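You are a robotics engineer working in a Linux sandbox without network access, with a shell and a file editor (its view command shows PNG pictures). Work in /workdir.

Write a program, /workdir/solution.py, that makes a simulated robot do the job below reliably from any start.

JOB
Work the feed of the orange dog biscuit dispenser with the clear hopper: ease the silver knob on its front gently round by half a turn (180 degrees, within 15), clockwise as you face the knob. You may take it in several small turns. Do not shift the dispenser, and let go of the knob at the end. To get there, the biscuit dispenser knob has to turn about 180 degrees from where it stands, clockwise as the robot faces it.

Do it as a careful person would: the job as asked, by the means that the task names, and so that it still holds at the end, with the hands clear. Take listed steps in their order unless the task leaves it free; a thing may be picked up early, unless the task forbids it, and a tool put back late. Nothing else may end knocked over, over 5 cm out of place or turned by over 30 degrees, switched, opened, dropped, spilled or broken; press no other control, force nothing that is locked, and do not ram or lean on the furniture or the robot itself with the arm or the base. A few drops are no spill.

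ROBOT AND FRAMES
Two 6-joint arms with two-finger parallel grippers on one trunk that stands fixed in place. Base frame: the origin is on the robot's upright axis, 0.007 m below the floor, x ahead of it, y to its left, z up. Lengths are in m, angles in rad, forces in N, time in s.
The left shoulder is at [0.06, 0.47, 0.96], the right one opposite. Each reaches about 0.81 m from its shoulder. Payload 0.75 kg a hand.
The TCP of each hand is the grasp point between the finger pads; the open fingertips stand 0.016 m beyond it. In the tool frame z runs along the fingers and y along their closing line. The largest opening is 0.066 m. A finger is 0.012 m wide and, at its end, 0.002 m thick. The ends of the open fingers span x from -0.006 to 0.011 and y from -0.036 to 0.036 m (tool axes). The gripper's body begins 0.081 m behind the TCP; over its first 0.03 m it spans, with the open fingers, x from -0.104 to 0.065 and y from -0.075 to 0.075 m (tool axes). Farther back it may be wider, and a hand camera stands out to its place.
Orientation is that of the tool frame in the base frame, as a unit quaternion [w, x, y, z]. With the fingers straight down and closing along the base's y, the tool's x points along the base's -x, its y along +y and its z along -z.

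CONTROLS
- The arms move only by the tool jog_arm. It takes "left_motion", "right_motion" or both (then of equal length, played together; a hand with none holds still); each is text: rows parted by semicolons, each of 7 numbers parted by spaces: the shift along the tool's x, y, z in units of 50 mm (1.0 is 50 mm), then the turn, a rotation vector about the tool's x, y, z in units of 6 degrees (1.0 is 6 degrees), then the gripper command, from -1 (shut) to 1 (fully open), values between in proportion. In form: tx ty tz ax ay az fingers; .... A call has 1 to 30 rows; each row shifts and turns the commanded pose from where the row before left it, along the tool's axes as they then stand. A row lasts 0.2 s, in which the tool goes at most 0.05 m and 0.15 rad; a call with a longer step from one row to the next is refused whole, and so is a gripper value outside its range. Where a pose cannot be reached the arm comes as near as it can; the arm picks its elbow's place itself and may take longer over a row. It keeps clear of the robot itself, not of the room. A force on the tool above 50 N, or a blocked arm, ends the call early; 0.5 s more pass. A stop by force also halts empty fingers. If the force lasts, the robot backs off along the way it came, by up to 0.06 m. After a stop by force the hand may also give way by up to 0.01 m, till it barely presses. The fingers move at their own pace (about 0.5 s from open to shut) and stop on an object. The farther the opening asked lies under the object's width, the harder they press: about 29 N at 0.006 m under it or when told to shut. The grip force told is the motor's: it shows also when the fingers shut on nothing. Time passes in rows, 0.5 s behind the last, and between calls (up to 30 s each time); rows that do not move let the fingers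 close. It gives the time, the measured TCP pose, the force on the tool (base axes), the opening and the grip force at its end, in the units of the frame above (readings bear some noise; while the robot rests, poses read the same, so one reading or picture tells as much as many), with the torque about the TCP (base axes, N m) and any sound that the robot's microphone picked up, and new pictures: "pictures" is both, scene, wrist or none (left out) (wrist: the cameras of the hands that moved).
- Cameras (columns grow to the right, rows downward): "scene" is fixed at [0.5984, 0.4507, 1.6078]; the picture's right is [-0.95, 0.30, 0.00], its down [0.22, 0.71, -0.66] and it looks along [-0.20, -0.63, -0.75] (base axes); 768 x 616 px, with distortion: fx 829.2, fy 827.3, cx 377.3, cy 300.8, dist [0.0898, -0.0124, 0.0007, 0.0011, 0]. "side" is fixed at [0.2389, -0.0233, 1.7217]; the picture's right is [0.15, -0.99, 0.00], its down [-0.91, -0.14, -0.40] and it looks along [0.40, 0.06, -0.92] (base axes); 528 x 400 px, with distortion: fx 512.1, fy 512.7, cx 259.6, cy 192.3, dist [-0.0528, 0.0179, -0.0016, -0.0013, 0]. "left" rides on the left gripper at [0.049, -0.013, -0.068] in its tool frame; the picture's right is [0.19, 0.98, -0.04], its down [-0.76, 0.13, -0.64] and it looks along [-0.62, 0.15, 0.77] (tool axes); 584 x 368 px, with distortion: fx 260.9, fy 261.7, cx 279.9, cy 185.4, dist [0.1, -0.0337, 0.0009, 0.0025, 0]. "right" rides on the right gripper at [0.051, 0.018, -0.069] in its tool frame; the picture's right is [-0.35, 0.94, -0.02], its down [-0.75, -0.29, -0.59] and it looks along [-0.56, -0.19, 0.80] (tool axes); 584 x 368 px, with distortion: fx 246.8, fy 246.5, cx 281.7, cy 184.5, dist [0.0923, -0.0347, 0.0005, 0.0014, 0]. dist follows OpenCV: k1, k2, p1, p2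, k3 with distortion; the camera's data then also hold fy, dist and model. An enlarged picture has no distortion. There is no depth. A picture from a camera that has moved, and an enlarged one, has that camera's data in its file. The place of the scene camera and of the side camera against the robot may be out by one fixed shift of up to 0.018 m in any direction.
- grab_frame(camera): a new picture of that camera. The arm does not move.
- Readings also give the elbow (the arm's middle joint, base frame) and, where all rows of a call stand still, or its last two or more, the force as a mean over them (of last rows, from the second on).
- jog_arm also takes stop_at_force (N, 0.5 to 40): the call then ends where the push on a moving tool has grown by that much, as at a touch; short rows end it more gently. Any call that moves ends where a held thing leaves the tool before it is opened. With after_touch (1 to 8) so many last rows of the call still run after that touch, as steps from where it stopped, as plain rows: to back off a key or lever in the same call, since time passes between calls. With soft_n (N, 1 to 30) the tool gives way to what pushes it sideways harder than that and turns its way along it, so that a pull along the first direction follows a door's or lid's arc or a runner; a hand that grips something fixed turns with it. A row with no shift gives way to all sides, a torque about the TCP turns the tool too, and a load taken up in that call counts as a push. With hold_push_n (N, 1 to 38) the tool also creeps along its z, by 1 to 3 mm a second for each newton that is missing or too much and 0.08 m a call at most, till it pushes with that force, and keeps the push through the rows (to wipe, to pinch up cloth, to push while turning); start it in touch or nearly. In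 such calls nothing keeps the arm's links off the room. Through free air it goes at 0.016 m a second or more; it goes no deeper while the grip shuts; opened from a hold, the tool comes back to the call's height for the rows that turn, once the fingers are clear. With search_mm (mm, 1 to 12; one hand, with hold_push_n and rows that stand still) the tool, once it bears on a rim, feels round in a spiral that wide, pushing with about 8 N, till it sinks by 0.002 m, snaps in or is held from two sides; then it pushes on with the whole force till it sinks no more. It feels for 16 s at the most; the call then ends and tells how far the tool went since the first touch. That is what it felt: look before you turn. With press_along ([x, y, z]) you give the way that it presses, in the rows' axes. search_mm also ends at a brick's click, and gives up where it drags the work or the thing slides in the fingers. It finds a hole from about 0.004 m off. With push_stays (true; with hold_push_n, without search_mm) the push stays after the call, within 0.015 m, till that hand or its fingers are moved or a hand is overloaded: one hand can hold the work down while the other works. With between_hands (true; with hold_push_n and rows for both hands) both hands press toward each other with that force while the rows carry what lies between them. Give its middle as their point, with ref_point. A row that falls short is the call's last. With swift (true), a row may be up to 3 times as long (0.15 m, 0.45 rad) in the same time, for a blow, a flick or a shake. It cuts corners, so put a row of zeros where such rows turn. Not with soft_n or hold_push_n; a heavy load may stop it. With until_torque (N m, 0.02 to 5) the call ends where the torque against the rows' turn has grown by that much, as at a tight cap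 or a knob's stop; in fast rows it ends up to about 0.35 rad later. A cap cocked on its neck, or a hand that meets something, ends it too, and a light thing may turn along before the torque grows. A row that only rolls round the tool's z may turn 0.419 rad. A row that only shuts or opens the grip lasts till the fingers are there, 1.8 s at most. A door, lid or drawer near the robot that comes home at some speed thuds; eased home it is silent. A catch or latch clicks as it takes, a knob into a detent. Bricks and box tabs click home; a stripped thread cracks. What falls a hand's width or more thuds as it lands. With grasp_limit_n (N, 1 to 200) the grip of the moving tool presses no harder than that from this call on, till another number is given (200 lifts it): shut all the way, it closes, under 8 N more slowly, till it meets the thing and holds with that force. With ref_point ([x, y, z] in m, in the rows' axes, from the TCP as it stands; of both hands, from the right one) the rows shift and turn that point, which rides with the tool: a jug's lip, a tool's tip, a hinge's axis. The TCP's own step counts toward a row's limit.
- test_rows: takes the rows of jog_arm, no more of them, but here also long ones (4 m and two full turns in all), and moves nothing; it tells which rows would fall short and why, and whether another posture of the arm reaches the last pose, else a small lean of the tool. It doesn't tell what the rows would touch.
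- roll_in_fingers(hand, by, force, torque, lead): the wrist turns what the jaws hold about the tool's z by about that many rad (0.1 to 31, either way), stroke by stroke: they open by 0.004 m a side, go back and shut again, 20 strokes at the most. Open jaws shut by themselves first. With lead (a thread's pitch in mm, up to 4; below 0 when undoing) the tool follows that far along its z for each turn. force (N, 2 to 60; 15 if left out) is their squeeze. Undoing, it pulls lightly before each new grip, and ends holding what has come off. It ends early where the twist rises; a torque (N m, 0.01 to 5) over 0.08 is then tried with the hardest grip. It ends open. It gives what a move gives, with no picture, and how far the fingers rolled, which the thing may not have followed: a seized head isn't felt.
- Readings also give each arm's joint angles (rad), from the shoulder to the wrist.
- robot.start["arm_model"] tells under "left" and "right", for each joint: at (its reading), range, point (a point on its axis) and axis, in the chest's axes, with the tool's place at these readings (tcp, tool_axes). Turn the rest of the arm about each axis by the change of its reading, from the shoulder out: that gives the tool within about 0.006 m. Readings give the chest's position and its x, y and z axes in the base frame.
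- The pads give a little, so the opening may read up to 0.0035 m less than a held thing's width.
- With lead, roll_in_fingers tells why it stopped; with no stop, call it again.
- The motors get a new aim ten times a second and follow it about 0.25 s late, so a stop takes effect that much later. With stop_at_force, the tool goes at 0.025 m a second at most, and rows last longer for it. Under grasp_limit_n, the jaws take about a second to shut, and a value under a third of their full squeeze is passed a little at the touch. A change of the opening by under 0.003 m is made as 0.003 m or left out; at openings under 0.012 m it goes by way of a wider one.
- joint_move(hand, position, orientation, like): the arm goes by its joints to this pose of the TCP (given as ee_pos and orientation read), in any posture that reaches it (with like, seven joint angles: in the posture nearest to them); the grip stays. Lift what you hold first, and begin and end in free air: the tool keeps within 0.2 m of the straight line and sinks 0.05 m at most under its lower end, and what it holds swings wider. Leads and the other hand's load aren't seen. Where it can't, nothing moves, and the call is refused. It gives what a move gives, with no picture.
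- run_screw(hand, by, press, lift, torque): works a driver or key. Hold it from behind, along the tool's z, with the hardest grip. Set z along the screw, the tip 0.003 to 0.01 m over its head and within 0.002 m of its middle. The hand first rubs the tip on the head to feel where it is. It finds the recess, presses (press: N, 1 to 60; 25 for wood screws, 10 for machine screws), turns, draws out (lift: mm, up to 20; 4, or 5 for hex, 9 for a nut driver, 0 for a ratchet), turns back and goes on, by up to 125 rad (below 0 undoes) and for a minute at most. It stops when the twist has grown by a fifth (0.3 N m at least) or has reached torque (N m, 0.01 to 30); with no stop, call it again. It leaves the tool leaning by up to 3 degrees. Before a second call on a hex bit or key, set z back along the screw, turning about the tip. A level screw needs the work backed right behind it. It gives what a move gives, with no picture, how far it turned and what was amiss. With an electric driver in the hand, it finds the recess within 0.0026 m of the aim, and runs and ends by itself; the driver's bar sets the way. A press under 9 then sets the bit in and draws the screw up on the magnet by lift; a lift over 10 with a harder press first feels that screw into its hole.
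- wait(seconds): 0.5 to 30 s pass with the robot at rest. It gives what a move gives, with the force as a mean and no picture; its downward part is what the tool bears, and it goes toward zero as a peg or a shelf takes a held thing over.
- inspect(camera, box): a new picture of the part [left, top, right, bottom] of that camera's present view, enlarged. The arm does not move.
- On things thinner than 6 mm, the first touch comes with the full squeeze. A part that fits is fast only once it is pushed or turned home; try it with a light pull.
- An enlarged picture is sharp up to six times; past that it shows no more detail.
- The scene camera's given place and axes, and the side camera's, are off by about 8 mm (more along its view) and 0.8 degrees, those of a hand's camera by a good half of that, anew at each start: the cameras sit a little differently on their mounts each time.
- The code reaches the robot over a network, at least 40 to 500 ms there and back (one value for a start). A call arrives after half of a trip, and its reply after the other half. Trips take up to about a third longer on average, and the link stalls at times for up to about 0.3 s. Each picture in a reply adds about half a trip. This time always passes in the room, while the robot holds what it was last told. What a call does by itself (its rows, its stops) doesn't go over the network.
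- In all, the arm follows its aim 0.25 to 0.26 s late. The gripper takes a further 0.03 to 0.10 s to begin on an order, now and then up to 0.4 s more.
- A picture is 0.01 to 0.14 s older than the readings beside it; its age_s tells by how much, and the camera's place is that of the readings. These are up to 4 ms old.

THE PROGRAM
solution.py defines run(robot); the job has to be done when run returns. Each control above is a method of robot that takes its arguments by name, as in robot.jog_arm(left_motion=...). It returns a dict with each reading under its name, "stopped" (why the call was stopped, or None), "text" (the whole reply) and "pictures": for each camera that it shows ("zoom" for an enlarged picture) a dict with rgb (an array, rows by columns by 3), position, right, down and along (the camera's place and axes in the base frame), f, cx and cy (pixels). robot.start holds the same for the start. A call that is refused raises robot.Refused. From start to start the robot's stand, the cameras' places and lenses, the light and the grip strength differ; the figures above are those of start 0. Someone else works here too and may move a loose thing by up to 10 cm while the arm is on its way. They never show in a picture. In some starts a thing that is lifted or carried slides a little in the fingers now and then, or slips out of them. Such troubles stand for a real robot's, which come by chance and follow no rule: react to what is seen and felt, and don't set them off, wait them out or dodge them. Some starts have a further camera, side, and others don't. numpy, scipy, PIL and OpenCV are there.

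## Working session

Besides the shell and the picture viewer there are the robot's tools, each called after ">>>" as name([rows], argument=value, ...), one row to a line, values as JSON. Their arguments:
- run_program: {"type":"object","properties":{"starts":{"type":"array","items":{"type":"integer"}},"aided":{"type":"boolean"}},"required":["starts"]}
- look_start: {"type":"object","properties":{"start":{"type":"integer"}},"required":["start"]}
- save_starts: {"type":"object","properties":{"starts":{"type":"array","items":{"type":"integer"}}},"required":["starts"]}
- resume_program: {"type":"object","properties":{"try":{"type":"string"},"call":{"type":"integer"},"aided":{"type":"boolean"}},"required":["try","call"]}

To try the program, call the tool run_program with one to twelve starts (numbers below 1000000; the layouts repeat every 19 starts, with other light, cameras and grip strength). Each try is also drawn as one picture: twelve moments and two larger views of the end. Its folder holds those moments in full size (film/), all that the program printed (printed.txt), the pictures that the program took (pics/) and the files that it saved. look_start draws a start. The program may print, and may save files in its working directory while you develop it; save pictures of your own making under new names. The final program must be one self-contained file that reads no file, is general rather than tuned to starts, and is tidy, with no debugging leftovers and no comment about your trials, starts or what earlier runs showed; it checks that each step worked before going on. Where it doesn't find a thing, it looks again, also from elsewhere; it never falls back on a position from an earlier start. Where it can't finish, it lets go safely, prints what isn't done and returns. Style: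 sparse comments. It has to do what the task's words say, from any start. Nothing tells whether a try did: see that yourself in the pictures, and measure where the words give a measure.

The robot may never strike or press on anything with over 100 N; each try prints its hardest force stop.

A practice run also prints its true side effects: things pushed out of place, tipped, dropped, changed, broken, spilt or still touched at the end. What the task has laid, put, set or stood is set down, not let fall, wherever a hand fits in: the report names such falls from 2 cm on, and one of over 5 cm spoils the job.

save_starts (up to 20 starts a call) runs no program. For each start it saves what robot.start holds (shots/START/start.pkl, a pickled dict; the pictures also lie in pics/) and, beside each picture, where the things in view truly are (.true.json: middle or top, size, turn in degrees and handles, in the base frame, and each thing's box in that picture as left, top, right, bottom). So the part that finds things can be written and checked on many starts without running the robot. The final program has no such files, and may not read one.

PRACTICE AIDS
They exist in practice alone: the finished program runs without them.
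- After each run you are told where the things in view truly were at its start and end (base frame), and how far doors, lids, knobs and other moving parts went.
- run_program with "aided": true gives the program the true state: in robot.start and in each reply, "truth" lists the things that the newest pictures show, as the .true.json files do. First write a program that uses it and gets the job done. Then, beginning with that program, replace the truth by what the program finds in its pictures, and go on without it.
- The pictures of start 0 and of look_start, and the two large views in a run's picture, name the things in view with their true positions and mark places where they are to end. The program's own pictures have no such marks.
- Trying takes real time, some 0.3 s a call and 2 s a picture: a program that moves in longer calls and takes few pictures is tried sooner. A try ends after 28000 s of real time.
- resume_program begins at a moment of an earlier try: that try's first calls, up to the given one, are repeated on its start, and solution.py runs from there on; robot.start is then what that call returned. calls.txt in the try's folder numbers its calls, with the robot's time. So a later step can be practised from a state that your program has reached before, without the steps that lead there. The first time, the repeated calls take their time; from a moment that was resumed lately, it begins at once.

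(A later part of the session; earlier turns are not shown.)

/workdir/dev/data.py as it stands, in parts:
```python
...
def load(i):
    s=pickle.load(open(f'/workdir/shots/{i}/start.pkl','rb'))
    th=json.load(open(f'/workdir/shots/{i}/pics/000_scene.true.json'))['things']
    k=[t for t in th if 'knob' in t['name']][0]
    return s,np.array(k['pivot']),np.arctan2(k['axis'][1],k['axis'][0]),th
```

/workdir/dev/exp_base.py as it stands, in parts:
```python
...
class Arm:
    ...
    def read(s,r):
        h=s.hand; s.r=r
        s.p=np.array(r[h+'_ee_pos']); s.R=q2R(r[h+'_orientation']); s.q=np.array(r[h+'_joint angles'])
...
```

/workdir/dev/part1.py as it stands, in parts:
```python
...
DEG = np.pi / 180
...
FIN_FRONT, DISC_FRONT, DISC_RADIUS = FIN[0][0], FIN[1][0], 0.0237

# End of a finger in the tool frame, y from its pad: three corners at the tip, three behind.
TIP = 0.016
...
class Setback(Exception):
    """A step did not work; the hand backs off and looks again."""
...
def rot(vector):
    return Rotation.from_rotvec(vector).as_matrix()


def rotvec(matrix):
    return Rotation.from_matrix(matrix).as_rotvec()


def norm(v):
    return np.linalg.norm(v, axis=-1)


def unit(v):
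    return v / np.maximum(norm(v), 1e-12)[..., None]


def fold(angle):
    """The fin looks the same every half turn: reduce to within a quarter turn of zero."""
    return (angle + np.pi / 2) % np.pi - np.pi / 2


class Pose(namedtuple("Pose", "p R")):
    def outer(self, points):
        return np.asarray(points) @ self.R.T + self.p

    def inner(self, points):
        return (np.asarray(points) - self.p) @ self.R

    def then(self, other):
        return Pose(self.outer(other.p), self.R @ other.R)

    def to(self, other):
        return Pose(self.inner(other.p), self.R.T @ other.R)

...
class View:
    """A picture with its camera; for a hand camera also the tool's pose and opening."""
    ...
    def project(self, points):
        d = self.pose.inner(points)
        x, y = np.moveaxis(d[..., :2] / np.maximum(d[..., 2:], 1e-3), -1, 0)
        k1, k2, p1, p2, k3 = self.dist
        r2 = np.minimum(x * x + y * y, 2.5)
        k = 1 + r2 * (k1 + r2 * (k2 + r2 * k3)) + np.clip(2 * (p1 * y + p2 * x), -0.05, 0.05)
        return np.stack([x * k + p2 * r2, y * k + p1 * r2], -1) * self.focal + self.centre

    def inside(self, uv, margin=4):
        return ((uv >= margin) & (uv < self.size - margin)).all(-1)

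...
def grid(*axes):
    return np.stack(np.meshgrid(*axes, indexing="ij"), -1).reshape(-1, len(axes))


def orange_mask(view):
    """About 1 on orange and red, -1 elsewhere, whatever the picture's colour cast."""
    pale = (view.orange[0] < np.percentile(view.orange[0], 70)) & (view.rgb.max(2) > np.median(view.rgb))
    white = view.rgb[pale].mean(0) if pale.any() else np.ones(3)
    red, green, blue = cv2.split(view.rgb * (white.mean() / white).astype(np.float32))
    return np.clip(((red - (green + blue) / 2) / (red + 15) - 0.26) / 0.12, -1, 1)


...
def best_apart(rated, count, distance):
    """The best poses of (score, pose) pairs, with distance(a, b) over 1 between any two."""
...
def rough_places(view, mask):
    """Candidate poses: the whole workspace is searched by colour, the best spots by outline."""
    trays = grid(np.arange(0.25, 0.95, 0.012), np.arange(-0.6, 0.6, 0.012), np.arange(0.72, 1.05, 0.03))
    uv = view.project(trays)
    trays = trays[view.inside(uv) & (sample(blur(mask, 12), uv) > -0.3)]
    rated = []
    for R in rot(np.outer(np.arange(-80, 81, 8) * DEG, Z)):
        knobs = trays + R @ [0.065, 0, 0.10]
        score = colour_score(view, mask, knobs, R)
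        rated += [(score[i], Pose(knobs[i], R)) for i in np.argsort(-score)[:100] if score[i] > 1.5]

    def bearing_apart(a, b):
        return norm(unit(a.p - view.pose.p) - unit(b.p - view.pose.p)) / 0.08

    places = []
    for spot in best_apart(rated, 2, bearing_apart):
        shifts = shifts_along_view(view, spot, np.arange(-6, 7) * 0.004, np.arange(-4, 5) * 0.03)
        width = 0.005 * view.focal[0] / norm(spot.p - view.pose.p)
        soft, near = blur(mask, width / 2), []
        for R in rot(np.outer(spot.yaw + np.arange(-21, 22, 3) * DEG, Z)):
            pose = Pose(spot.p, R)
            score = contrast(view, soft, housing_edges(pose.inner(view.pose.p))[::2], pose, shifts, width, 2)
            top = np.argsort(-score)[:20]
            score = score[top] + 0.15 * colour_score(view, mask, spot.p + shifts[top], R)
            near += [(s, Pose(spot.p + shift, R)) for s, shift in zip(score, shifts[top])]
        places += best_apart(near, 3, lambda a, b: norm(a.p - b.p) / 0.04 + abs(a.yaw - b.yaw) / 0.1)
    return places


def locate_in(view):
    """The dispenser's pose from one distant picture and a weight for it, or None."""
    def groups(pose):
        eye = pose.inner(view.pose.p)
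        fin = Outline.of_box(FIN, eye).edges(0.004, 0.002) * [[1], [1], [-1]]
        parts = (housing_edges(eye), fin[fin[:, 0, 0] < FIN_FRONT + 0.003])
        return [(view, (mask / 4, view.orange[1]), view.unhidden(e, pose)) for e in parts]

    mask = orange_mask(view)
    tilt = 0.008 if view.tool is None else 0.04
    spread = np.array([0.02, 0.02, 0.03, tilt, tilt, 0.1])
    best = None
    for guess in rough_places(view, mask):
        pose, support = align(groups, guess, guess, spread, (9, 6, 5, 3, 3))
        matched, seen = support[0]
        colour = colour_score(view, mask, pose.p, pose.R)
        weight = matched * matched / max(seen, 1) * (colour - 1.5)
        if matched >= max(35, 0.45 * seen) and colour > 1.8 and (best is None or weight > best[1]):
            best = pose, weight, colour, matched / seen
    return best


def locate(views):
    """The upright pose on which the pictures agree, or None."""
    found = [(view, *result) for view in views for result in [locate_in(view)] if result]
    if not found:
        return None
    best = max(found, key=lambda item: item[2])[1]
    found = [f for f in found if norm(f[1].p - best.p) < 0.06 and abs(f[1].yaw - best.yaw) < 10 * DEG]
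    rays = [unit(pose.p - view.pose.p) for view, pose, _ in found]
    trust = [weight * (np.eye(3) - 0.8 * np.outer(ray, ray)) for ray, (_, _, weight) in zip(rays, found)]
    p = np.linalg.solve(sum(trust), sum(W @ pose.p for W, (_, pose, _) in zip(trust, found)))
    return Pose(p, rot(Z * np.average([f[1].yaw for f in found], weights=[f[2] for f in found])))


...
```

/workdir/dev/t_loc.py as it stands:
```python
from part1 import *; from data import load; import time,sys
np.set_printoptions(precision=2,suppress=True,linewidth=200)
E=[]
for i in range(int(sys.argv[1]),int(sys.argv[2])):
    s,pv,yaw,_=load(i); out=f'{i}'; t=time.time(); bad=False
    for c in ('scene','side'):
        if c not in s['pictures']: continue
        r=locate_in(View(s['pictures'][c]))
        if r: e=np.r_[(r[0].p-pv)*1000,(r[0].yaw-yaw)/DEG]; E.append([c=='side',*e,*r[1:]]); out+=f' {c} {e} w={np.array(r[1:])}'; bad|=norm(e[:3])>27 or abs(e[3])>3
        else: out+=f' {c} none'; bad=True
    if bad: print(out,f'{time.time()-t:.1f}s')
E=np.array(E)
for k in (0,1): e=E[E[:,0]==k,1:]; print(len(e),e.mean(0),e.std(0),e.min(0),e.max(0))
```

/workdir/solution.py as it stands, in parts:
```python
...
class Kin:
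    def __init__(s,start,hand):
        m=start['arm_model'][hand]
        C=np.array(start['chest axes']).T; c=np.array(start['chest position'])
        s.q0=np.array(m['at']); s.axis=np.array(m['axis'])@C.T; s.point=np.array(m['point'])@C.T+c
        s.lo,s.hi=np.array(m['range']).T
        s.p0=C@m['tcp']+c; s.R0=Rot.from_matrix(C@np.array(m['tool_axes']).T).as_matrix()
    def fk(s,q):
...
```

View /workdir/v/s.png

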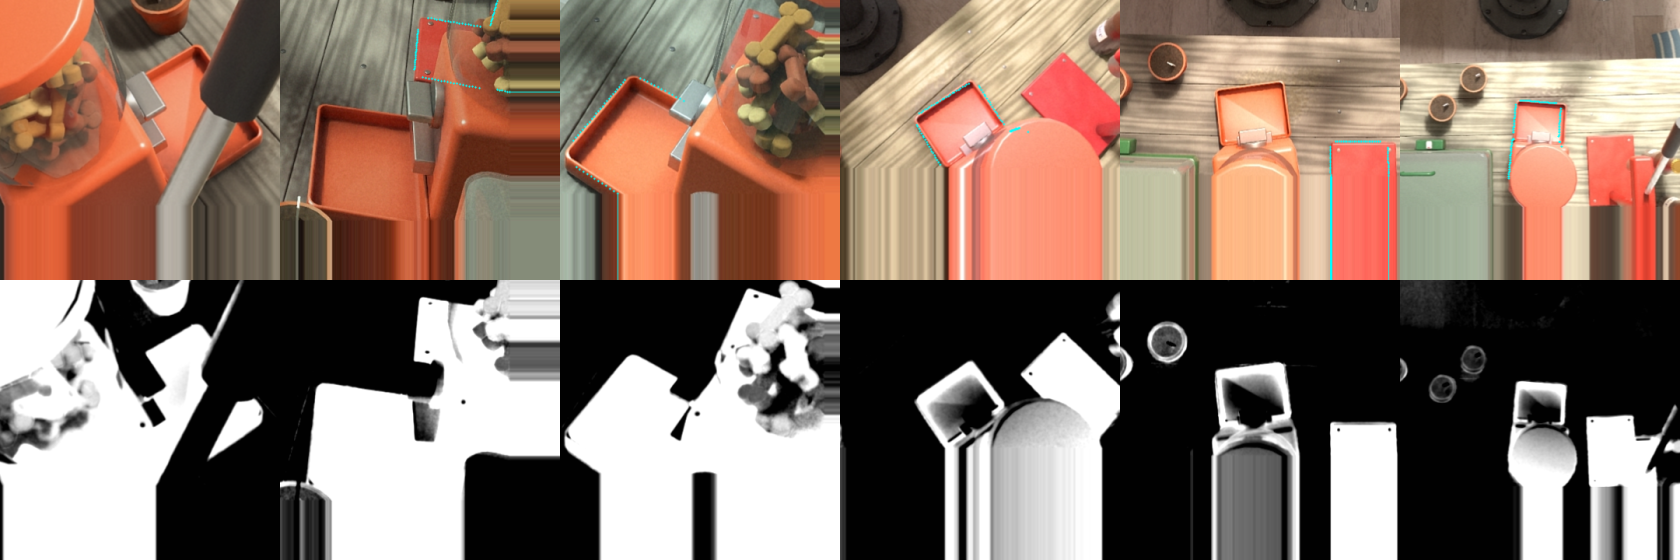

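```bash
cd /workdir/dev; python3 - <<'EOF'
from part1 import *; from data import load
H=[]
for i in range(60):
    s,pv,yaw,th=load(i); P=Pose(pv,rot(Z*yaw))
    for c in ('scene','side'):
        v=View(s['pictures'][c])
        pale = (v.orange[0] < np.percentile(v.orange[0], 70)) & (v.rgb.max(2) > np.median(v.rgb))
        w=v.rgb[pale].mean(0); im=v.rgb*w.mean()/w
        def hue(pts):
            uv=v.project(pts); uv=uv[v.inside(uv)].astype(int)
            if not len(uv): return np.nan
            r,g,b=im[uv[:,1],uv[:,0]].T; m=(r-(g+b)/2)/(r+15)>0.2
            return np.median(((g-b)/(r-np.minimum(g,b)+10))[m]) if m.sum()>3 else np.nan
        b=[np.array(t['centre']) for t in th if 'bell' in t['name']]
        H.append([hue(P.outer(grid([-.09,-.07,-.05],[-.04,0,.04],[-.1]))),hue(b[0]*[1,1,0]+grid([-.02,0,.02],[-.03,0,.03],[pv[2]-.1])) if b else np.nan])
H=np.array(H); print(np.nanpercentile(H,[0,2,10,50,90,98,100],axis=0).T.round(2))
s=open('part1.py').read()
s=s.replace("- 0.26) / 0.12, -1, 1)","- 0.19) / 0.09, -1, 1)")
s=s.replace("np.arange(0.72, 1.05, 0.03))","np.arange(*KNOB_HEIGHTS, 0.025) - 0.09)")
s=s.replace("# End of a finger","KNOB_HEIGHTS = (0.90, 1.06)\n\n# End of a finger")
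s=s.replace("        width = 0.005 * view","        heights = spot.p[2] + shifts[:, 2]\n        shifts = shifts[(heights > KNOB_HEIGHTS[0]) & (heights < KNOB_HEIGHTS[1] + 0.02)]\n        width = 0.005 * view")
s=s.replace("if score[i] > 1.5]","if score[i] > 1.2]").replace("(colour - 1.5)","(colour - 1.2)").replace("max(35, 0.45 * seen) and colour > 1.8","max(30, 0.35 * seen) and colour > 1.6")
s=s.replace("unit(b.p - view.pose.p)) / 0.08","unit(b.p - view.pose.p)) / 0.1 + abs(a.yaw - b.yaw) / 0.6").replace("best_apart(rated, 2,","best_apart(rated, 3,").replace("best_apart(near, 3,","best_apart(near, 2,")
open('part1.py','w').write(s)
EOF
export OMP_NUM_THREADS=1; time (python3 t_loc.py 0 30 & python3 t_loc.py 30 60; wait)
```

```text
[[-0.03  0.05  0.13  0.21  0.31  0.35  0.46]
 [-0.17 -0.13 -0.09  0.04  0.27  0.43  0.45]]
41 scene [-2.11 18.05 20.89  0.29] w=[90.58  3.37  0.67] side [ 6.05  1.16 21.44 -0.41] w=[345.65   3.37   1.  ] 3.2s
43 scene [ 11.97 -23.86  10.04  -0.28] w=[79.96  3.08  0.9 ] side [  6.82 -13.59   0.16  -0.22] w=[294.21   3.29   0.94] 3.4s
30 [ -1.22   1.26   8.9    0.08 112.85   3.09   0.85] [ 8.51  9.02 11.29  0.62 39.32  0.22  0.11] [-20.55 -23.86 -16.16  -1.21  49.87   2.33   0.57] [ 13.3   18.3   24.74   2.05 204.7    3.37   1.  ]
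30 [ -0.98  -0.91   7.92  -0.15 306.47   3.53   0.98] [ 5.59  6.63  7.89  0.52 69.84  0.23  0.03] [-12.75 -16.57 -16.87  -2.09 137.27   2.77   0.85] [  9.83  11.43  21.44   0.7  399.41   3.9    1.  ]
5 scene [-13.46 -19.02  19.08   0.25] w=[211.35   3.03   0.93] side [-6.37  5.13  6.4  -0.35] w=[367.84   3.75   0.92] 4.1s
11 scene [20.99 -4.07 33.97 -0.1 ] w=[53.93  2.78  0.6 ] side [  1.08 -10.21  19.83  -0.58] w=[372.84   3.61   0.99] 3.5s
13 scene [-5.03  9.3   9.84  0.09] w=[129.9    3.06   0.9 ] side [-0.1  -7.92 28.58 -0.66] w=[122.15   2.24   0.93] 2.8s
20 scene [ 1.14 -6.75 -0.02 -0.11] w=[164.04   3.08   0.89] side [-12.91   0.01  27.63  -0.17] w=[236.64   3.35   1.  ] 2.8s
22 scene [ 11.37 -32.14  33.36   0.18] w=[41.79  2.52  0.66] side [-2.06  6.21 -1.3   0.06] w=[337.51   3.38   1.  ] 3.2s
26 scene none side [-0.6   6.74  9.29 -0.32] w=[269.65   3.44   0.85] 3.8s
29 [ -2.57  -2.86   8.12  -0.02 121.8    2.98   0.85] [ 9.68  9.77 11.27  0.56 52.06  0.26  0.11] [-23.26 -32.14 -13.12  -1.32  26.34   2.2    0.54] [ 20.99  15.55  33.97   1.11 211.35   3.36   0.98]
30 [ -1.33  -0.5    8.3   -0.23 291.62   3.41   0.98] [ 5.17  5.43  8.09  0.41 86.51  0.41  0.04] [-12.91 -11.53  -6.72  -1.    88.9    2.24   0.85] [  7.09   7.27  28.58   0.49 400.15   3.87   1.  ]
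real	1m39.867s
user	3m8.978s
sys	0m0.946s
```

```bash
cd /workdir/dev; sed -i 's/best = pose, weight, colour, matched \/ seen/best = pose, weight/' part1.py
cat > part2.py <<'EOF'


# ---------------------------------------------------------------- arm

BEND, ROLL = 5, 6
JOINT_MARGIN = 0.08
WIDE_OPEN = 0.066
POINTING_DOWN = rot(Y * np.pi)


class Arm:
    def __init__(self, robot, hand):
        self.robot, self.hand, self.side = robot, hand, 1 if hand == "left" else -1
        model = robot.start["arm_model"][hand]
        chest = Pose(np.array(robot.start["chest position"]), np.array(robot.start["chest axes"]).T)
        self.home = np.array(model["at"])
        self.axes, self.points = np.array(model["axis"]) @ chest.R.T, chest.outer(model["point"])
        self.home_pose = Pose(chest.outer(model["tcp"]), rot(rotvec(chest.R @ np.array(model["tool_axes"]).T)))
        margin = JOINT_MARGIN * norm(self.axes)
        self.low, self.high = np.array(model["range"]).T + [margin, -margin]
        self.shoulder = self.points[1]
        self.hand_length = norm(self.home_pose.p - self.points[BEND])
        # How far each joint's command must lead it, going down and going up; updated at every move.
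        self.usual_lead = np.array([[-3, -42, 0, -17, -8, -10, -8], [3, -4, 0, 1, 8, 3, 8]]) / 1000
        self.lead = self.usual_lead.copy()
        self.read(robot.start)
        self.command, self.gap = self.pose, WIDE_OPEN
        self.finger_views = [self.tool_view(robot.start["pictures"][hand])]
        self.fingers = Pose(np.zeros(3), np.eye(3))

    def forward(self, q):
        """Tool pose and Jacobian at the joint angles q."""
        link, axes, points = Pose(np.zeros(3), np.eye(3)), [], []
        for axis, point, R in zip(self.axes, self.points, rot(self.axes * (q - self.home)[:, None])):
            axes.append(link.R @ axis)
            points.append(link.outer(point))
            link = link.then(Pose(point - R @ point, R))
        tool = link.then(self.home_pose)
        return tool, np.vstack([np.cross(axes, tool.p - np.array(points)).T, np.array(axes).T])

    def inverse(self, pose, q):
        """Joint angles near q for a pose, regardless of the joints' ranges, or None."""
        scale = np.repeat([1, 0.2], 3)
        for _ in range(50):
            tool, J = self.forward(q)
            error, J = scale * np.r_[pose.p - tool.p, rotvec(pose.R @ tool.R.T)], scale[:, None] * J
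            if norm(error) < 2e-5:
                return q
            step = J.T @ np.linalg.solve(J @ J.T + 1e-5 * np.eye(6), error)
            q = q + step * 0.3 / max(0.3, abs(step).max())
        return None

    def follow(self, poses, q):
        """Joint angles along a path, the roll cut to its range; None if another joint can't follow."""
        path = []
        for pose in poses:
            q = self.inverse(pose, q)
            if q is None or ((q < self.low - 1e-6) | (q > self.high + 1e-6))[:ROLL].any():
                return None
            path.append(np.clip(q, self.low, self.high))
        return np.array(path)

    def read(self, reply):
        w, x, y, z = reply[f"{self.hand}_orientation"]
        self.pose = Pose(np.array(reply[f"{self.hand}_ee_pos"]), Rotation.from_quat([x, y, z, w]).as_matrix())
        self.opening = reply[f"{self.hand}_opening"]
        angles = np.array(reply[f"{self.hand}_joint angles"])
        q = self.inverse(self.pose, angles)
        self.q = angles if q is None else q

    def jog(self, poses, gap=None, **options):
        """Command these poses, a row each. Tells whether the call ran through."""
        self.gap = self.gap if gap is None else gap
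        rows = []
        for pose in poses:
            step, self.command = self.command.to(pose), pose
            row = [*step.p / 0.05, *rotvec(step.R) / (6 * DEG), 2 * self.gap / WIDE_OPEN - 1]
            rows.append(" ".join(f"{value:.5f}" for value in row))
        try:
            reply = self.robot.jog_arm(**{f"{self.hand}_motion": "; ".join(rows)}, **options)
        except self.robot.Refused as refusal:
            self.command = self.pose
            raise Setback(f"a move was refused ({refusal})")
        self.read(reply)
        if reply["stopped"] or "out of reach" in reply["text"]:
            self.command = self.pose
            return False
        return True

    def grip(self, gap, **options):
        return self.jog([self.command] * 3, gap, **options)

    def move(self, target, step=0.02, gap=None):
        """Go straight to a pose, leading each joint by what its friction takes."""
        way = self.pose.to(target)
        count = int(np.clip(np.ceil(max(norm(way.p) / step, norm(rotvec(way.R)) / 0.11)), 2, 27))
        line = [self.pose.then(Pose(way.p * s, rot(rotvec(way.R) * s))) for s in np.linspace(0, 1, count + 1)]
        path = self.follow(line, self.q)
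        if path is None:
            raise Setback("the pose is out of the arm's reach")
        held = self.inverse(self.command, self.q)
        lead = np.zeros(7) if held is None else held - self.q
        joints, rising, moved, rows = np.arange(7), np.zeros(7, int), np.zeros(7, bool), []
        for before, q in zip(path, path[1:]):
            moving = abs(q - before) > 0.001 / count
            rising, moved = np.where(moving, q > before, rising), moved | moving
            lead = np.where(moving, self.lead[rising, joints], lead)
            rows += [q + lead] if rows else [before + lead, q + lead]
        if not self.jog([self.forward(q)[0] for q in rows + rows[-1:]], gap):
            raise Setback("the arm was held up on its way")
        lead = np.clip(rows[-1] - self.q, self.usual_lead - 0.025, self.usual_lead + 0.025)
        self.lead[rising[moved], joints[moved]] = lead[rising[moved], joints[moved]]

    def roll(self, angle, step):
        count = int(np.clip(np.ceil(abs(angle) / step), 1, 29))
        turns = [*np.arange(1, count + 1) * angle / count, angle]
        return self.jog([Pose(self.command.p, self.command.R @ rot(Z * turn)) for turn in turns])

    def travel(self, q, splits=2):
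        """Change to the posture q through free air."""
        pose = self.forward(q)[0]
        x, y, z, w = Rotation.from_matrix(pose.R).as_quat().tolist()
        try:
            reply = self.robot.joint_move(hand=self.hand, position=pose.p.tolist(),
                                          orientation=[w, x, y, z], like=q.tolist())
        except self.robot.Refused as refusal:
            if not splits:
                raise Setback(f"a change of posture was refused ({refusal})")
            self.travel((self.q + q) / 2, splits - 1)
            self.travel(q, splits - 1)
            return
        self.read(reply)
        arrived = not reply["stopped"] and abs(self.q - q).max() < 0.3
        self.command = pose if arrived else self.pose
        if not arrived:
            raise Setback("the arm did not reach its posture")

    def stand_at(self, position, R=POINTING_DOWN):
        q = self.inverse(Pose(np.multiply(position, [1, self.side, 1]), R), self.home)
        if q is None:
            raise Setback("the pose is out of the arm's reach")
        if abs(q - self.q).max() > 0.08:
            self.travel(q)

    def park(self):
        self.stand_at([0.21, 0.33, 1.16])

    def tool_view(self, picture):
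        view = View(picture, opening=self.opening)
        view.pose = self.pose.to(view.pose)
        return view

    def picture(self):
        return self.robot.grab_frame(camera=self.hand)["pictures"][self.hand]

    def view(self, picture=None, recalibrate=False):
        """The hand camera's view, its place corrected by where it shows the fingers."""
        picture = picture or self.picture()
        if recalibrate:
            self.finger_views = self.finger_views[-3:] + [self.tool_view(picture)]
            self.fingers = calibrate(self.finger_views)
        view = View(picture, self.pose, self.opening)
        view.pose = self.pose.then(self.fingers.to(self.pose.to(view.pose)))
        return view


# ---------------------------------------------------------------- grasp planning

ENTRY_GAP = 0.036
PAD_MIDDLE = np.array([0.002, 0, 0.009])
ROLL_ROOM = 112 * DEG   # any farther and the camera bracket nears the bench
SKEW_ALLOWED = 18 * DEG  # closing fingers bring the fin round by this much
FRONT, NEAR, FAR, HOVER = (0.03, 0.0), (0.06, 0.0), (0.11, 0.02), (0.14, 0.10)


class Grasp:
    """A way to take the fin: the arm, the hand's lean against the knob's axis, the posture."""

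    def __init__(self, arm, swing, pitch, q=None):
        self.arm, self.swing, self.pitch, self.q = arm, swing, pitch, q
        self.lean = np.hypot(swing, pitch)
        self.R = rot(Y * pitch + Z * swing) @ rot(Y * np.pi / 2)

    def pose(self, dispenser, roll):
        """The tool with the middle of its pads on the knob's axis. At roll 0 the bracket is up."""
        R = self.R @ rot(Z * roll)
        depth = DISC_FRONT - 0.003 - ENTRY_GAP / 2 * np.sin(self.lean) - (TIP - PAD_MIDDLE[2])
        return dispenser.then(Pose(X * max(depth, FIN_FRONT + 0.007) - R @ PAD_MIDDLE, R))

    def standoff(self, dispenser, roll, distance):
        """Back from the grasp and above it, shifted so that the hand camera has the knob in view."""
        back, up = distance
        p, R = self.pose(dispenser, roll)
        p = p - back * R[:, 2] + up * Z
        camera = self.arm.finger_views[0]
        for shift in np.arange(0, 0.081, 0.004):
            tool = Pose(p + shift * R[:, 0], R)
            if camera.project(tool.inner(dispenser.p) + X * (0.015 + 0.2 * back))[1] > 8:
                break
        return tool

    def roll_for(self, fin):
        """The roll that lays the pads on a fin at this angle."""
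        x, y, _ = rot(X * fin)[:, 1] @ self.R
        return fin - np.pi / 2 + fold(np.arctan2(y, x) - fin + np.pi / 2)

    def roll_range(self):
        arm = self.arm
        sense = np.sign(arm.axes[ROLL] @ arm.home_pose.R[:, 2])
        ends = np.sort(sense * (np.array([arm.low[ROLL], arm.high[ROLL]]) - self.q[ROLL]))
        return np.clip(ends, -ROLL_ROOM, ROLL_ROOM)

    def stroke(self, fin, goal):
        """First and last roll of the stroke that gets nearest to the goal, and the angle it ends at."""
        low, high = self.roll_range()
        options = []
        for half_turns in range(-3, 3):
            first, last = (self.roll_for(angle) + half_turns * np.pi for angle in (fin, goal))
            start, end = np.clip([first, last], low, high)
            if abs(start - first) <= SKEW_ALLOWED:
                options.append((abs(end - last) + 0.01 * abs(start - np.pi / 2), start, end, goal + end - last))
        if not options:
            raise Setback("the wrist cannot line up with the fin")
        return min(options)[1:]

    def way_out(self, dispenser, roll):
        """Joint angles from the grasp back to the hovering pose, or None."""
        poses = [self.pose(dispenser, roll)] + [self.standoff(dispenser, roll, d) for d in (NEAR, FAR, HOVER)]
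        return self.arm.follow(poses, self.q)


def plan(arms, dispenser, fin, posture=None):
    """The grasp that leans least, yet is in easy reach and leaves the wrist half a turn.

    The hand always points down a little, which keeps its body above things on the bench."""
    options = []
    for arm, swing, pitch in product(arms, np.arange(-32, 33, 2) * DEG, np.arange(10, 29, 2) * DEG):
        grasp = Grasp(arm, swing, pitch)
        stretch = norm(grasp.pose(dispenser, 0).outer(-arm.hand_length * Z) - arm.shoulder)
        cost = (np.hypot(swing, pitch - 14 * DEG) / DEG + 10 * (max(0, stretch - 0.57) / 0.02) ** 2
                + 2 * max(0, abs(dispenser.yaw + swing) / DEG - 40))
        if stretch < 0.602:
            options.append((cost, grasp))
    best_cost, best = np.inf, None
    for cost, grasp in sorted(options, key=lambda option: option[0]):
        if cost >= best_cost:
            break
        arm = grasp.arm
        q = arm.inverse(grasp.pose(dispenser, 0), arm.home if posture is None else posture)
        if q is None:
            continue
        flipped = q * [1, 1, 1, 1, 1, -1, 1] + np.array([0, 0, 0, 0, np.pi, 0, np.pi])
        for q in [(a + np.pi) % (2 * np.pi) - np.pi for a in (q, flipped)] if posture is None else [q]:
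            option = Grasp(arm, grasp.swing, grasp.pitch, q)
            low, high = option.roll_range()
            skew = max(0, low - option.roll_for(0))
            if skew > SKEW_ALLOWED - 6 * DEG or high < option.roll_for(np.pi) + 8 * DEG:
                continue
            path = option.way_out(dispenser, option.stroke(fin, fin + np.pi)[0])
            if path is None:
                continue
            bend = (path[:, BEND] * np.sign(q[BEND])).min()
            total = cost + 0.5 * skew / DEG + 100 * max(0, 0.3 - bend) + 0.5 * abs(q[4])
            if total < best_cost:
                best_cost, best = total, option
    if best is None:
        raise Setback("the knob is out of reach")
    return best


# ---------------------------------------------------------------- the job

TURN = np.pi
CLOSE_ENOUGH = 5 * DEG
SQUEEZE = 10
PLAY = 0.003


class Job:
    def __init__(self, robot):
        self.robot = robot
        self.arms = [Arm(robot, hand) for hand in ("left", "right")]
        self.fixed_cameras = [c for c in ("scene", "side") if c in robot.start["pictures"]]
        self.grasp = self.dispenser = None
        self.fin, self.goal = 0.0, None

    @property
    def arm(self):
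        return self.grasp.arm

    def room_views(self):
        return [View(self.robot.grab_frame(camera=c)["pictures"][c]) for c in self.fixed_cameras]

    def find(self, use_hands):
        """Locate the dispenser with the fixed cameras, else with the hands' cameras from above."""
        for arm in self.arms:
            arm.park()
        self.dispenser = None if use_hands else locate(self.room_views())
        for heading, arm in product((-15, 20, -45), self.arms):
            if self.dispenser is not None:
                return
            arm.stand_at([0.27, 0.14, 1.24], rot(Z * heading * arm.side * DEG) @ rot(Y * 150 * DEG))
            self.dispenser = locate([arm.view()])
            arm.park()
        if self.dispenser is None:
            raise Setback("the dispenser is not to be seen")

    def next_stroke(self):
        return self.grasp.stroke(self.fin, self.fin + TURN if self.goal is None else self.goal)

    def look(self, doubt, recalibrate=False):
        """Update the dispenser's pose; gives the fin's angle nearest to the expected one, or None."""
        self.dispenser, fin = sight(self.arm.view(recalibrate=recalibrate), self.dispenser, doubt)
        return None if fin is None else self.fin + fold(fin - self.fin)

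    def stand_off(self, distance, roll=None, **options):
        roll = self.next_stroke()[0] if roll is None else roll
        self.arm.move(self.grasp.standoff(self.dispenser, roll, distance), **options)

    def replan(self):
        self.grasp = plan([self.arm], self.dispenser, self.fin, self.grasp.q)

    def approach(self):
        self.grasp = plan(self.arms, self.dispenser, self.fin)
        self.arm.travel(self.grasp.way_out(self.dispenser, self.grasp.stroke(self.fin, self.fin + TURN)[0])[-1])
        self.look(0.06, recalibrate=True)
        self.stand_off(FAR)
        fin = self.look(0.02, recalibrate=True)
        self.fin = self.fin if fin is None else fin
        self.replan()
        self.read_knob(self.next_stroke()[0], step=0.015)

    def read_knob(self, roll, step):
        """Measure the fin's angle with the fingers clear of it."""
        for distance in (NEAR, FAR):
            self.stand_off(distance, roll, step=step, gap=ENTRY_GAP)
            fin = self.look(0.016, recalibrate=True)
            if fin is not None:
                self.fin = fin
                self.goal = fin + TURN if self.goal is None else self.goal
                return
        raise Setback("the knob's angle cannot be read")

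    def miss(self, roll):
        """The way from the tool to the grasp, in the tool's axes."""
        return self.arm.pose.inner(self.grasp.pose(self.dispenser, roll).p)

    def enter(self, roll):
        """Bring the open fingers around the fin, centred on the knob's axis."""
        for _ in range(3):
            p, R = self.grasp.pose(self.dispenser, roll)
            self.arm.move(Pose(p - FRONT[0] * R[:, 2], R), step=0.008)
            self.look(0.012)
            if norm(self.miss(roll)[:2]) < 0.006:
                break
        else:
            raise Setback("the hand does not line up with the knob")
        for tolerance in (0.0015, 0.0015, 0.002, 0.003):
            self.arm.move(self.grasp.pose(self.dispenser, roll), step=0.004)
            self.look(0.006)
            if norm(self.miss(roll) * [1, 1, 0.6]) < tolerance:
                return
        raise Setback("the fingers do not centre on the knob")

    def pinch(self):
        self.arm.grip(0.0, grasp_limit_n=SQUEEZE)
        if not 0.006 < self.arm.opening < 0.022:
            raise Setback("the fin is not between the fingers")

    def turn(self):
        arm = self.arm
        start, end, reached = self.next_stroke()
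        self.enter(start)
        self.pinch()
        # A little play lets the fin slide between the pads instead of dragging the dispenser.
        if PLAY:
            arm.grip(arm.opening + PLAY, grasp_limit_n=200)
        parts = int(np.ceil(abs(end - start) / (46 * DEG))) or 1
        for angle in np.linspace(self.fin, reached, parts + 1)[1:]:
            if not arm.roll((end - start) / parts, 4 * DEG):
                raise Setback("the turn was held up")
            self.fin = angle
            self.look(0.006)
        self.pinch()
        arm.grip(ENTRY_GAP)
        arm.move(arm.pose.then(Pose(-FRONT[0] * Z, np.eye(3))), step=0.005)
        self.read_knob(end, step=0.01)

    def back_off(self):
        """Let go, draw the fingers straight out and rise clear of the bench."""
        if self.grasp is None:
            return
        arm = self.arm
        if arm.opening < ENTRY_GAP - 0.004:
            arm.grip(ENTRY_GAP)
        clear = -self.dispenser.inner(arm.pose.p)[0]
        if clear < 0.07:
            arm.move(arm.pose.then(Pose((clear - 0.08) * Z, np.eye(3))), step=0.005)
        rise = self.dispenser.p[2] + 0.13 - arm.pose.p[2]
        if rise > 0.03:
            arm.move(Pose(arm.pose.outer(-0.07 * Z) + rise * Z, arm.pose.R), gap=WIDE_OPEN)
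        self.grasp = None

    def remaining(self):
        return TURN if self.goal is None else self.goal - self.fin

    def attempt(self, use_hands):
        self.back_off()
        self.find(use_hands)
        self.approach()
        for _ in range(5):
            if abs(self.remaining()) < CLOSE_ENOUGH:
                return
            self.turn()
        raise Setback("the knob does not follow the fingers")


def run(robot):
    job = Job(robot)
    trouble = None
    for use_hands in (False, False, True, False, True):
        try:
            job.attempt(use_hands)
            trouble = None
            break
        except Setback as setback:
            trouble = setback
            print(f"Starting over: {setback}.")
    try:
        job.back_off()
    except Setback as setback:
        print(f"The hand could not withdraw fully: {setback}.")
    turned = (TURN - job.remaining()) / DEG
    if trouble is None:
        print(f"Done: the knob is turned {turned:.0f} degrees clockwise and released.")
    else:
        print(f"Not done: the knob is turned about {turned:.0f} of 180 degrees; {trouble}.")
EOF
cat > dbg.py <<'EOF'


# ---- practice logging
import pickle as _pk
np.set_printoptions(precision=1, suppress=True, linewidth=200)
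_LOG=[]; _TXT=[]; _S=[]; _C=[]
def _p(*a): _TXT.append(' '.join(str(x) for x in a))
class _Proxy:
    def __init__(s, r): s._r=r; s.start=r.start; s.Refused=r.Refused; _LOG.append(('start',{},None,r.start))
    def __getattr__(s, n):
        def f(**k):
            r=getattr(s._r,n)(**k); _LOG.append((f'{len(_LOG)}',k,n,r))
            if n!='grab_frame':
                h=k.get('hand') or ('left' if 'left_motion' in k else 'right')
                kn=[t for t in r.get('truth',[]) if 'knob' in t['name']]
                _p(f"  #{len(_LOG)-1} {n} {h} t={r['t']} F",np.array(r[h+'_ft_force']),'o',r[h+'_opening'],r[h+'_gripper_force'],r['stopped'] or '',[l for l in r['text'].split('\n') if 'reach' in l or 'sound' in l] or '',(kn[0]['now'],kn[0]['pivot']) if kn else '')
            return r
        return f
_sight,_cal,_plan,_move,_run,_loc=sight,calibrate,plan,Arm.move,run,locate
def sight(view,guess,doubt,*a,**k):
    _S.append([len(_LOG)-1,tuple(view.pose),tuple(view.tool),view.opening,tuple(guess),doubt,None])
    p,f=_sight(view,guess,doubt,*a,**k); _S[-1][-1]=(tuple(p),f)
    _p(f'sight#{len(_LOG)-1}',p.p*1000,'d',(p.p-guess.p)*1000,'rot',rotvec(p.R)/DEG,'fin',None if f is None else round(f/DEG,1),'pad',p.inner(view.tool.outer(PAD_MIDDLE))*1000); return p,f
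def calibrate(v):
    p=_cal(v); _p('calib',p.p*1000,rotvec(p.R)/DEG); return p
def locate(v):
    p=_loc(v); _p('locate',None if p is None else (p.p*1000,round(p.yaw/DEG,1))); return p
def plan(*a,**k):
    g=_plan(*a,**k); _p('plan',g.arm.hand,round(g.swing/DEG),round(g.pitch/DEG),np.round(g.q,2).tolist(),g.roll_range()/DEG); return g
def _mv(s,t,*a,**k):
    _move(s,t,*a,**k); _p('move err',(s.pose.p-t.p)*1000,rotvec(s.pose.R@t.R.T)/DEG,np.round(s.lead*1000).astype(int)[:,[0,1,3,4,5]].T.tolist())
Arm.move=_mv
def run(robot):
    try: _run(_Proxy(robot))
    finally:
        _pk.dump(_LOG,open('log.pkl','wb')); _pk.dump(_S,open('sights.pkl','wb')); open('dbg.txt','w').write('\n'.join(_TXT)+'\n')
EOF
cat > build.sh <<'EOF'
cd /workdir/dev; cat part1.py part2.py > sol.py; cat sol.py dbg.py "$@" > ../solution.py
EOF
sh build.sh
cat > t_plan.py <<'EOF'
from sol import *; from data import load; import time
np.set_printoptions(precision=2,suppress=True,linewidth=200)
class R: pass
HP=np.vstack([grid([-.125,-.06],[-.022,.022],[-.08,-.14]),grid([-.03,.03],[-.075,.075],[-.08,-.11]),grid([.065],[-.03,.03],[-.06,-.1]),grid([0],[-.036,.036],[.016]),grid([-.03,.03],[-.03,.03],[-.15,-.2])])
for i in range(19):
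    s,pv,yaw,th=load(i); r=R(); r.start=s; arms=[Arm(r,h) for h in('left','right')]; D=Pose(pv,rot(Z*yaw)); t=time.time()
    g=plan(arms,D,0.0); t=time.time()-t; st=g.stroke(0,np.pi); w=g.way_out(D,st[0]); a=g.arm
    qp=a.inverse(Pose(np.array([0.21,0.33*a.side,1.16]),POINTING_DOWN),a.home)
    P=np.array([a.forward(qp+(w[-1]-qp)*f)[0].outer(HP) for f in np.linspace(0,1,30)])
    print(i,a.hand,round(g.swing/DEG),round(g.pitch/DEG),g.q,(g.roll_range()/DEG).round(),(np.array(st)/DEG).round(),'bend',w[:,5],'reach %.3f'%norm(g.pose(D,0).outer(-0.2*Z)-a.shoulder),'transit zmin %.2f Xmax %.2f yfar %.2f'%(P[...,2].min()-pv[2],D.inner(P)[...,0].max(),(-a.side*P[...,1]).max()),'%.1fs'%t)
print(qp)
EOF
python3 t_plan.py
```

```text
0 left -6 12 [ 0.74  1.04  0.    0.65 -1.25  0.32  1.31] [-96. 112.] [-91.  89. 180.] bend [0.31 0.35 0.41 0.39] reach 0.590 transit zmin 0.07 Xmax -0.14 yfar -0.01 0.1s
1 right 6 12 [ 0.67  1.1   0.    0.55 -1.1   0.31  1.15] [-112.  104.] [-89.  91. 180.] bend [0.31 0.33 0.38 0.34] reach 0.596 transit zmin 0.07 Xmax -0.14 yfar -0.00 0.1s
2 right 0 14 [ 0.8   0.75  0.    1.21  1.5  -0.73 -1.25] [-99. 112.] [-90.  90. 180.] bend [-0.73 -0.81 -0.88 -0.9 ] reach 0.529 transit zmin 0.08 Xmax -0.14 yfar 0.02 0.0s
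3 right 0 14 [ 0.8   0.8   0.    1.1   1.54 -0.65 -1.35] [-93. 112.] [-90.  90. 180.] bend [-0.66 -0.73 -0.8  -0.84] reach 0.544 transit zmin 0.08 Xmax -0.14 yfar 0.04 0.0s
4 left 0 14 [ 0.76  0.72  0.    1.29  1.27 -0.5  -1.1 ] [-112.  107.] [-90.  90. 180.] bend [-0.5  -0.59 -0.63 -0.63] reach 0.517 transit zmin 0.08 Xmax -0.14 yfar -0.01 0.0s
5 right 0 14 [ 1.07  0.63  0.    1.46  1.38 -0.77 -1.08] [-109.  112.] [-90.  90. 180.] bend [-0.77 -0.86 -0.92 -0.93] reach 0.488 transit zmin 0.08 Xmax -0.13 yfar 0.04 0.0s
6 right -12 10 [ 0.8   0.97  0.    0.85  1.34 -0.31 -1.29] [-96. 112.] [-91.  89. 180.] bend [-0.31 -0.43 -0.48 -0.39] reach 0.573 transit zmin 0.07 Xmax -0.14 yfar 0.03 0.3s
7 left 0 14 [ 1.05  0.69  0.    1.35  1.52 -0.89 -1.17] [-112.  104.] [-90.  90. 180.] bend [-0.89 -0.98 -1.06 -1.14] reach 0.508 transit zmin 0.08 Xmax -0.13 yfar 0.05 0.0s
8 left 0 14 [ 0.73  0.68  0.    1.33  1.34 -0.58 -1.13] [-112.  105.] [-90.  90. 180.] bend [-0.58 -0.66 -0.72 -0.74] reach 0.511 transit zmin 0.08 Xmax -0.14 yfar -0.02 0.0s
9 right 20 10 [ 0.71  1.    0.    0.77  1.54 -0.45 -1.43] [-89. 112.] [-88.  92. 180.] bend [-0.45 -0.54 -0.58 -0.49] reach 0.581 transit zmin 0.06 Xmax -0.11 yfar -0.03 0.1s
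10 left -8 18 [ 0.85  0.94  0.    0.77 -1.24  0.67  1.41] [-89. 112.] [-89.  89. 180.] bend [0.66 0.7  0.76 0.85] reach 0.581 transit zmin 0.10 Xmax -0.13 yfar 0.03 0.1s
11 right 4 12 [ 0.76  0.95  0.    0.87  1.59 -0.63 -1.43] [-89. 112.] [-89.  90. 180.] bend [-0.63 -0.71 -0.77 -0.75] reach 0.572 transit zmin 0.07 Xmax -0.14 yfar 0.01 0.1s
12 right 0 14 [ 0.82  0.86  0.    0.99  1.6  -0.58 -1.44] [-88. 112.] [-88.  90. 180.] bend [-0.58 -0.65 -0.71 -0.69] reach 0.559 transit zmin 0.08 Xmax -0.14 yfar 0.02 0.0s
13 right 2 10 [ 0.89  0.94  0.    0.85  1.56 -0.61 -1.43] [-88. 112.] [-88.  90. 180.] bend [-0.62 -0.7  -0.76 -0.73] reach 0.573 transit zmin 0.06 Xmax -0.14 yfar 0.06 0.1s
14 left -10 16 [ 0.65  0.99  0.    0.73 -1.24  0.45  1.36] [-92. 112.] [-91.  89. 180.] bend [0.45 0.47 0.52 0.56] reach 0.584 transit zmin 0.09 Xmax -0.13 yfar -0.05 0.1s
15 right 4 12 [ 0.88  0.93  0.    0.85  1.7  -1.11 -1.43] [-89. 112.] [-89.  90. 180.] bend [-1.11 -1.2  -1.27 -1.33] reach 0.573 transit zmin 0.07 Xmax -0.13 yfar 0.07 0.1sTraceback (most recent call last):
  File "/workdir/dev/t_plan.py", line 7, in <module>
    g=plan(arms,D,0.0); t=time.time()-t; st=g.stroke(0,np.pi); w=g.way_out(D,st[0]); a=g.arm
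  File "/workdir/dev/sol.py", line 654, in plan
    raise Setback("the knob is out of reach")
sol.Setback: the knob is out of reach
```

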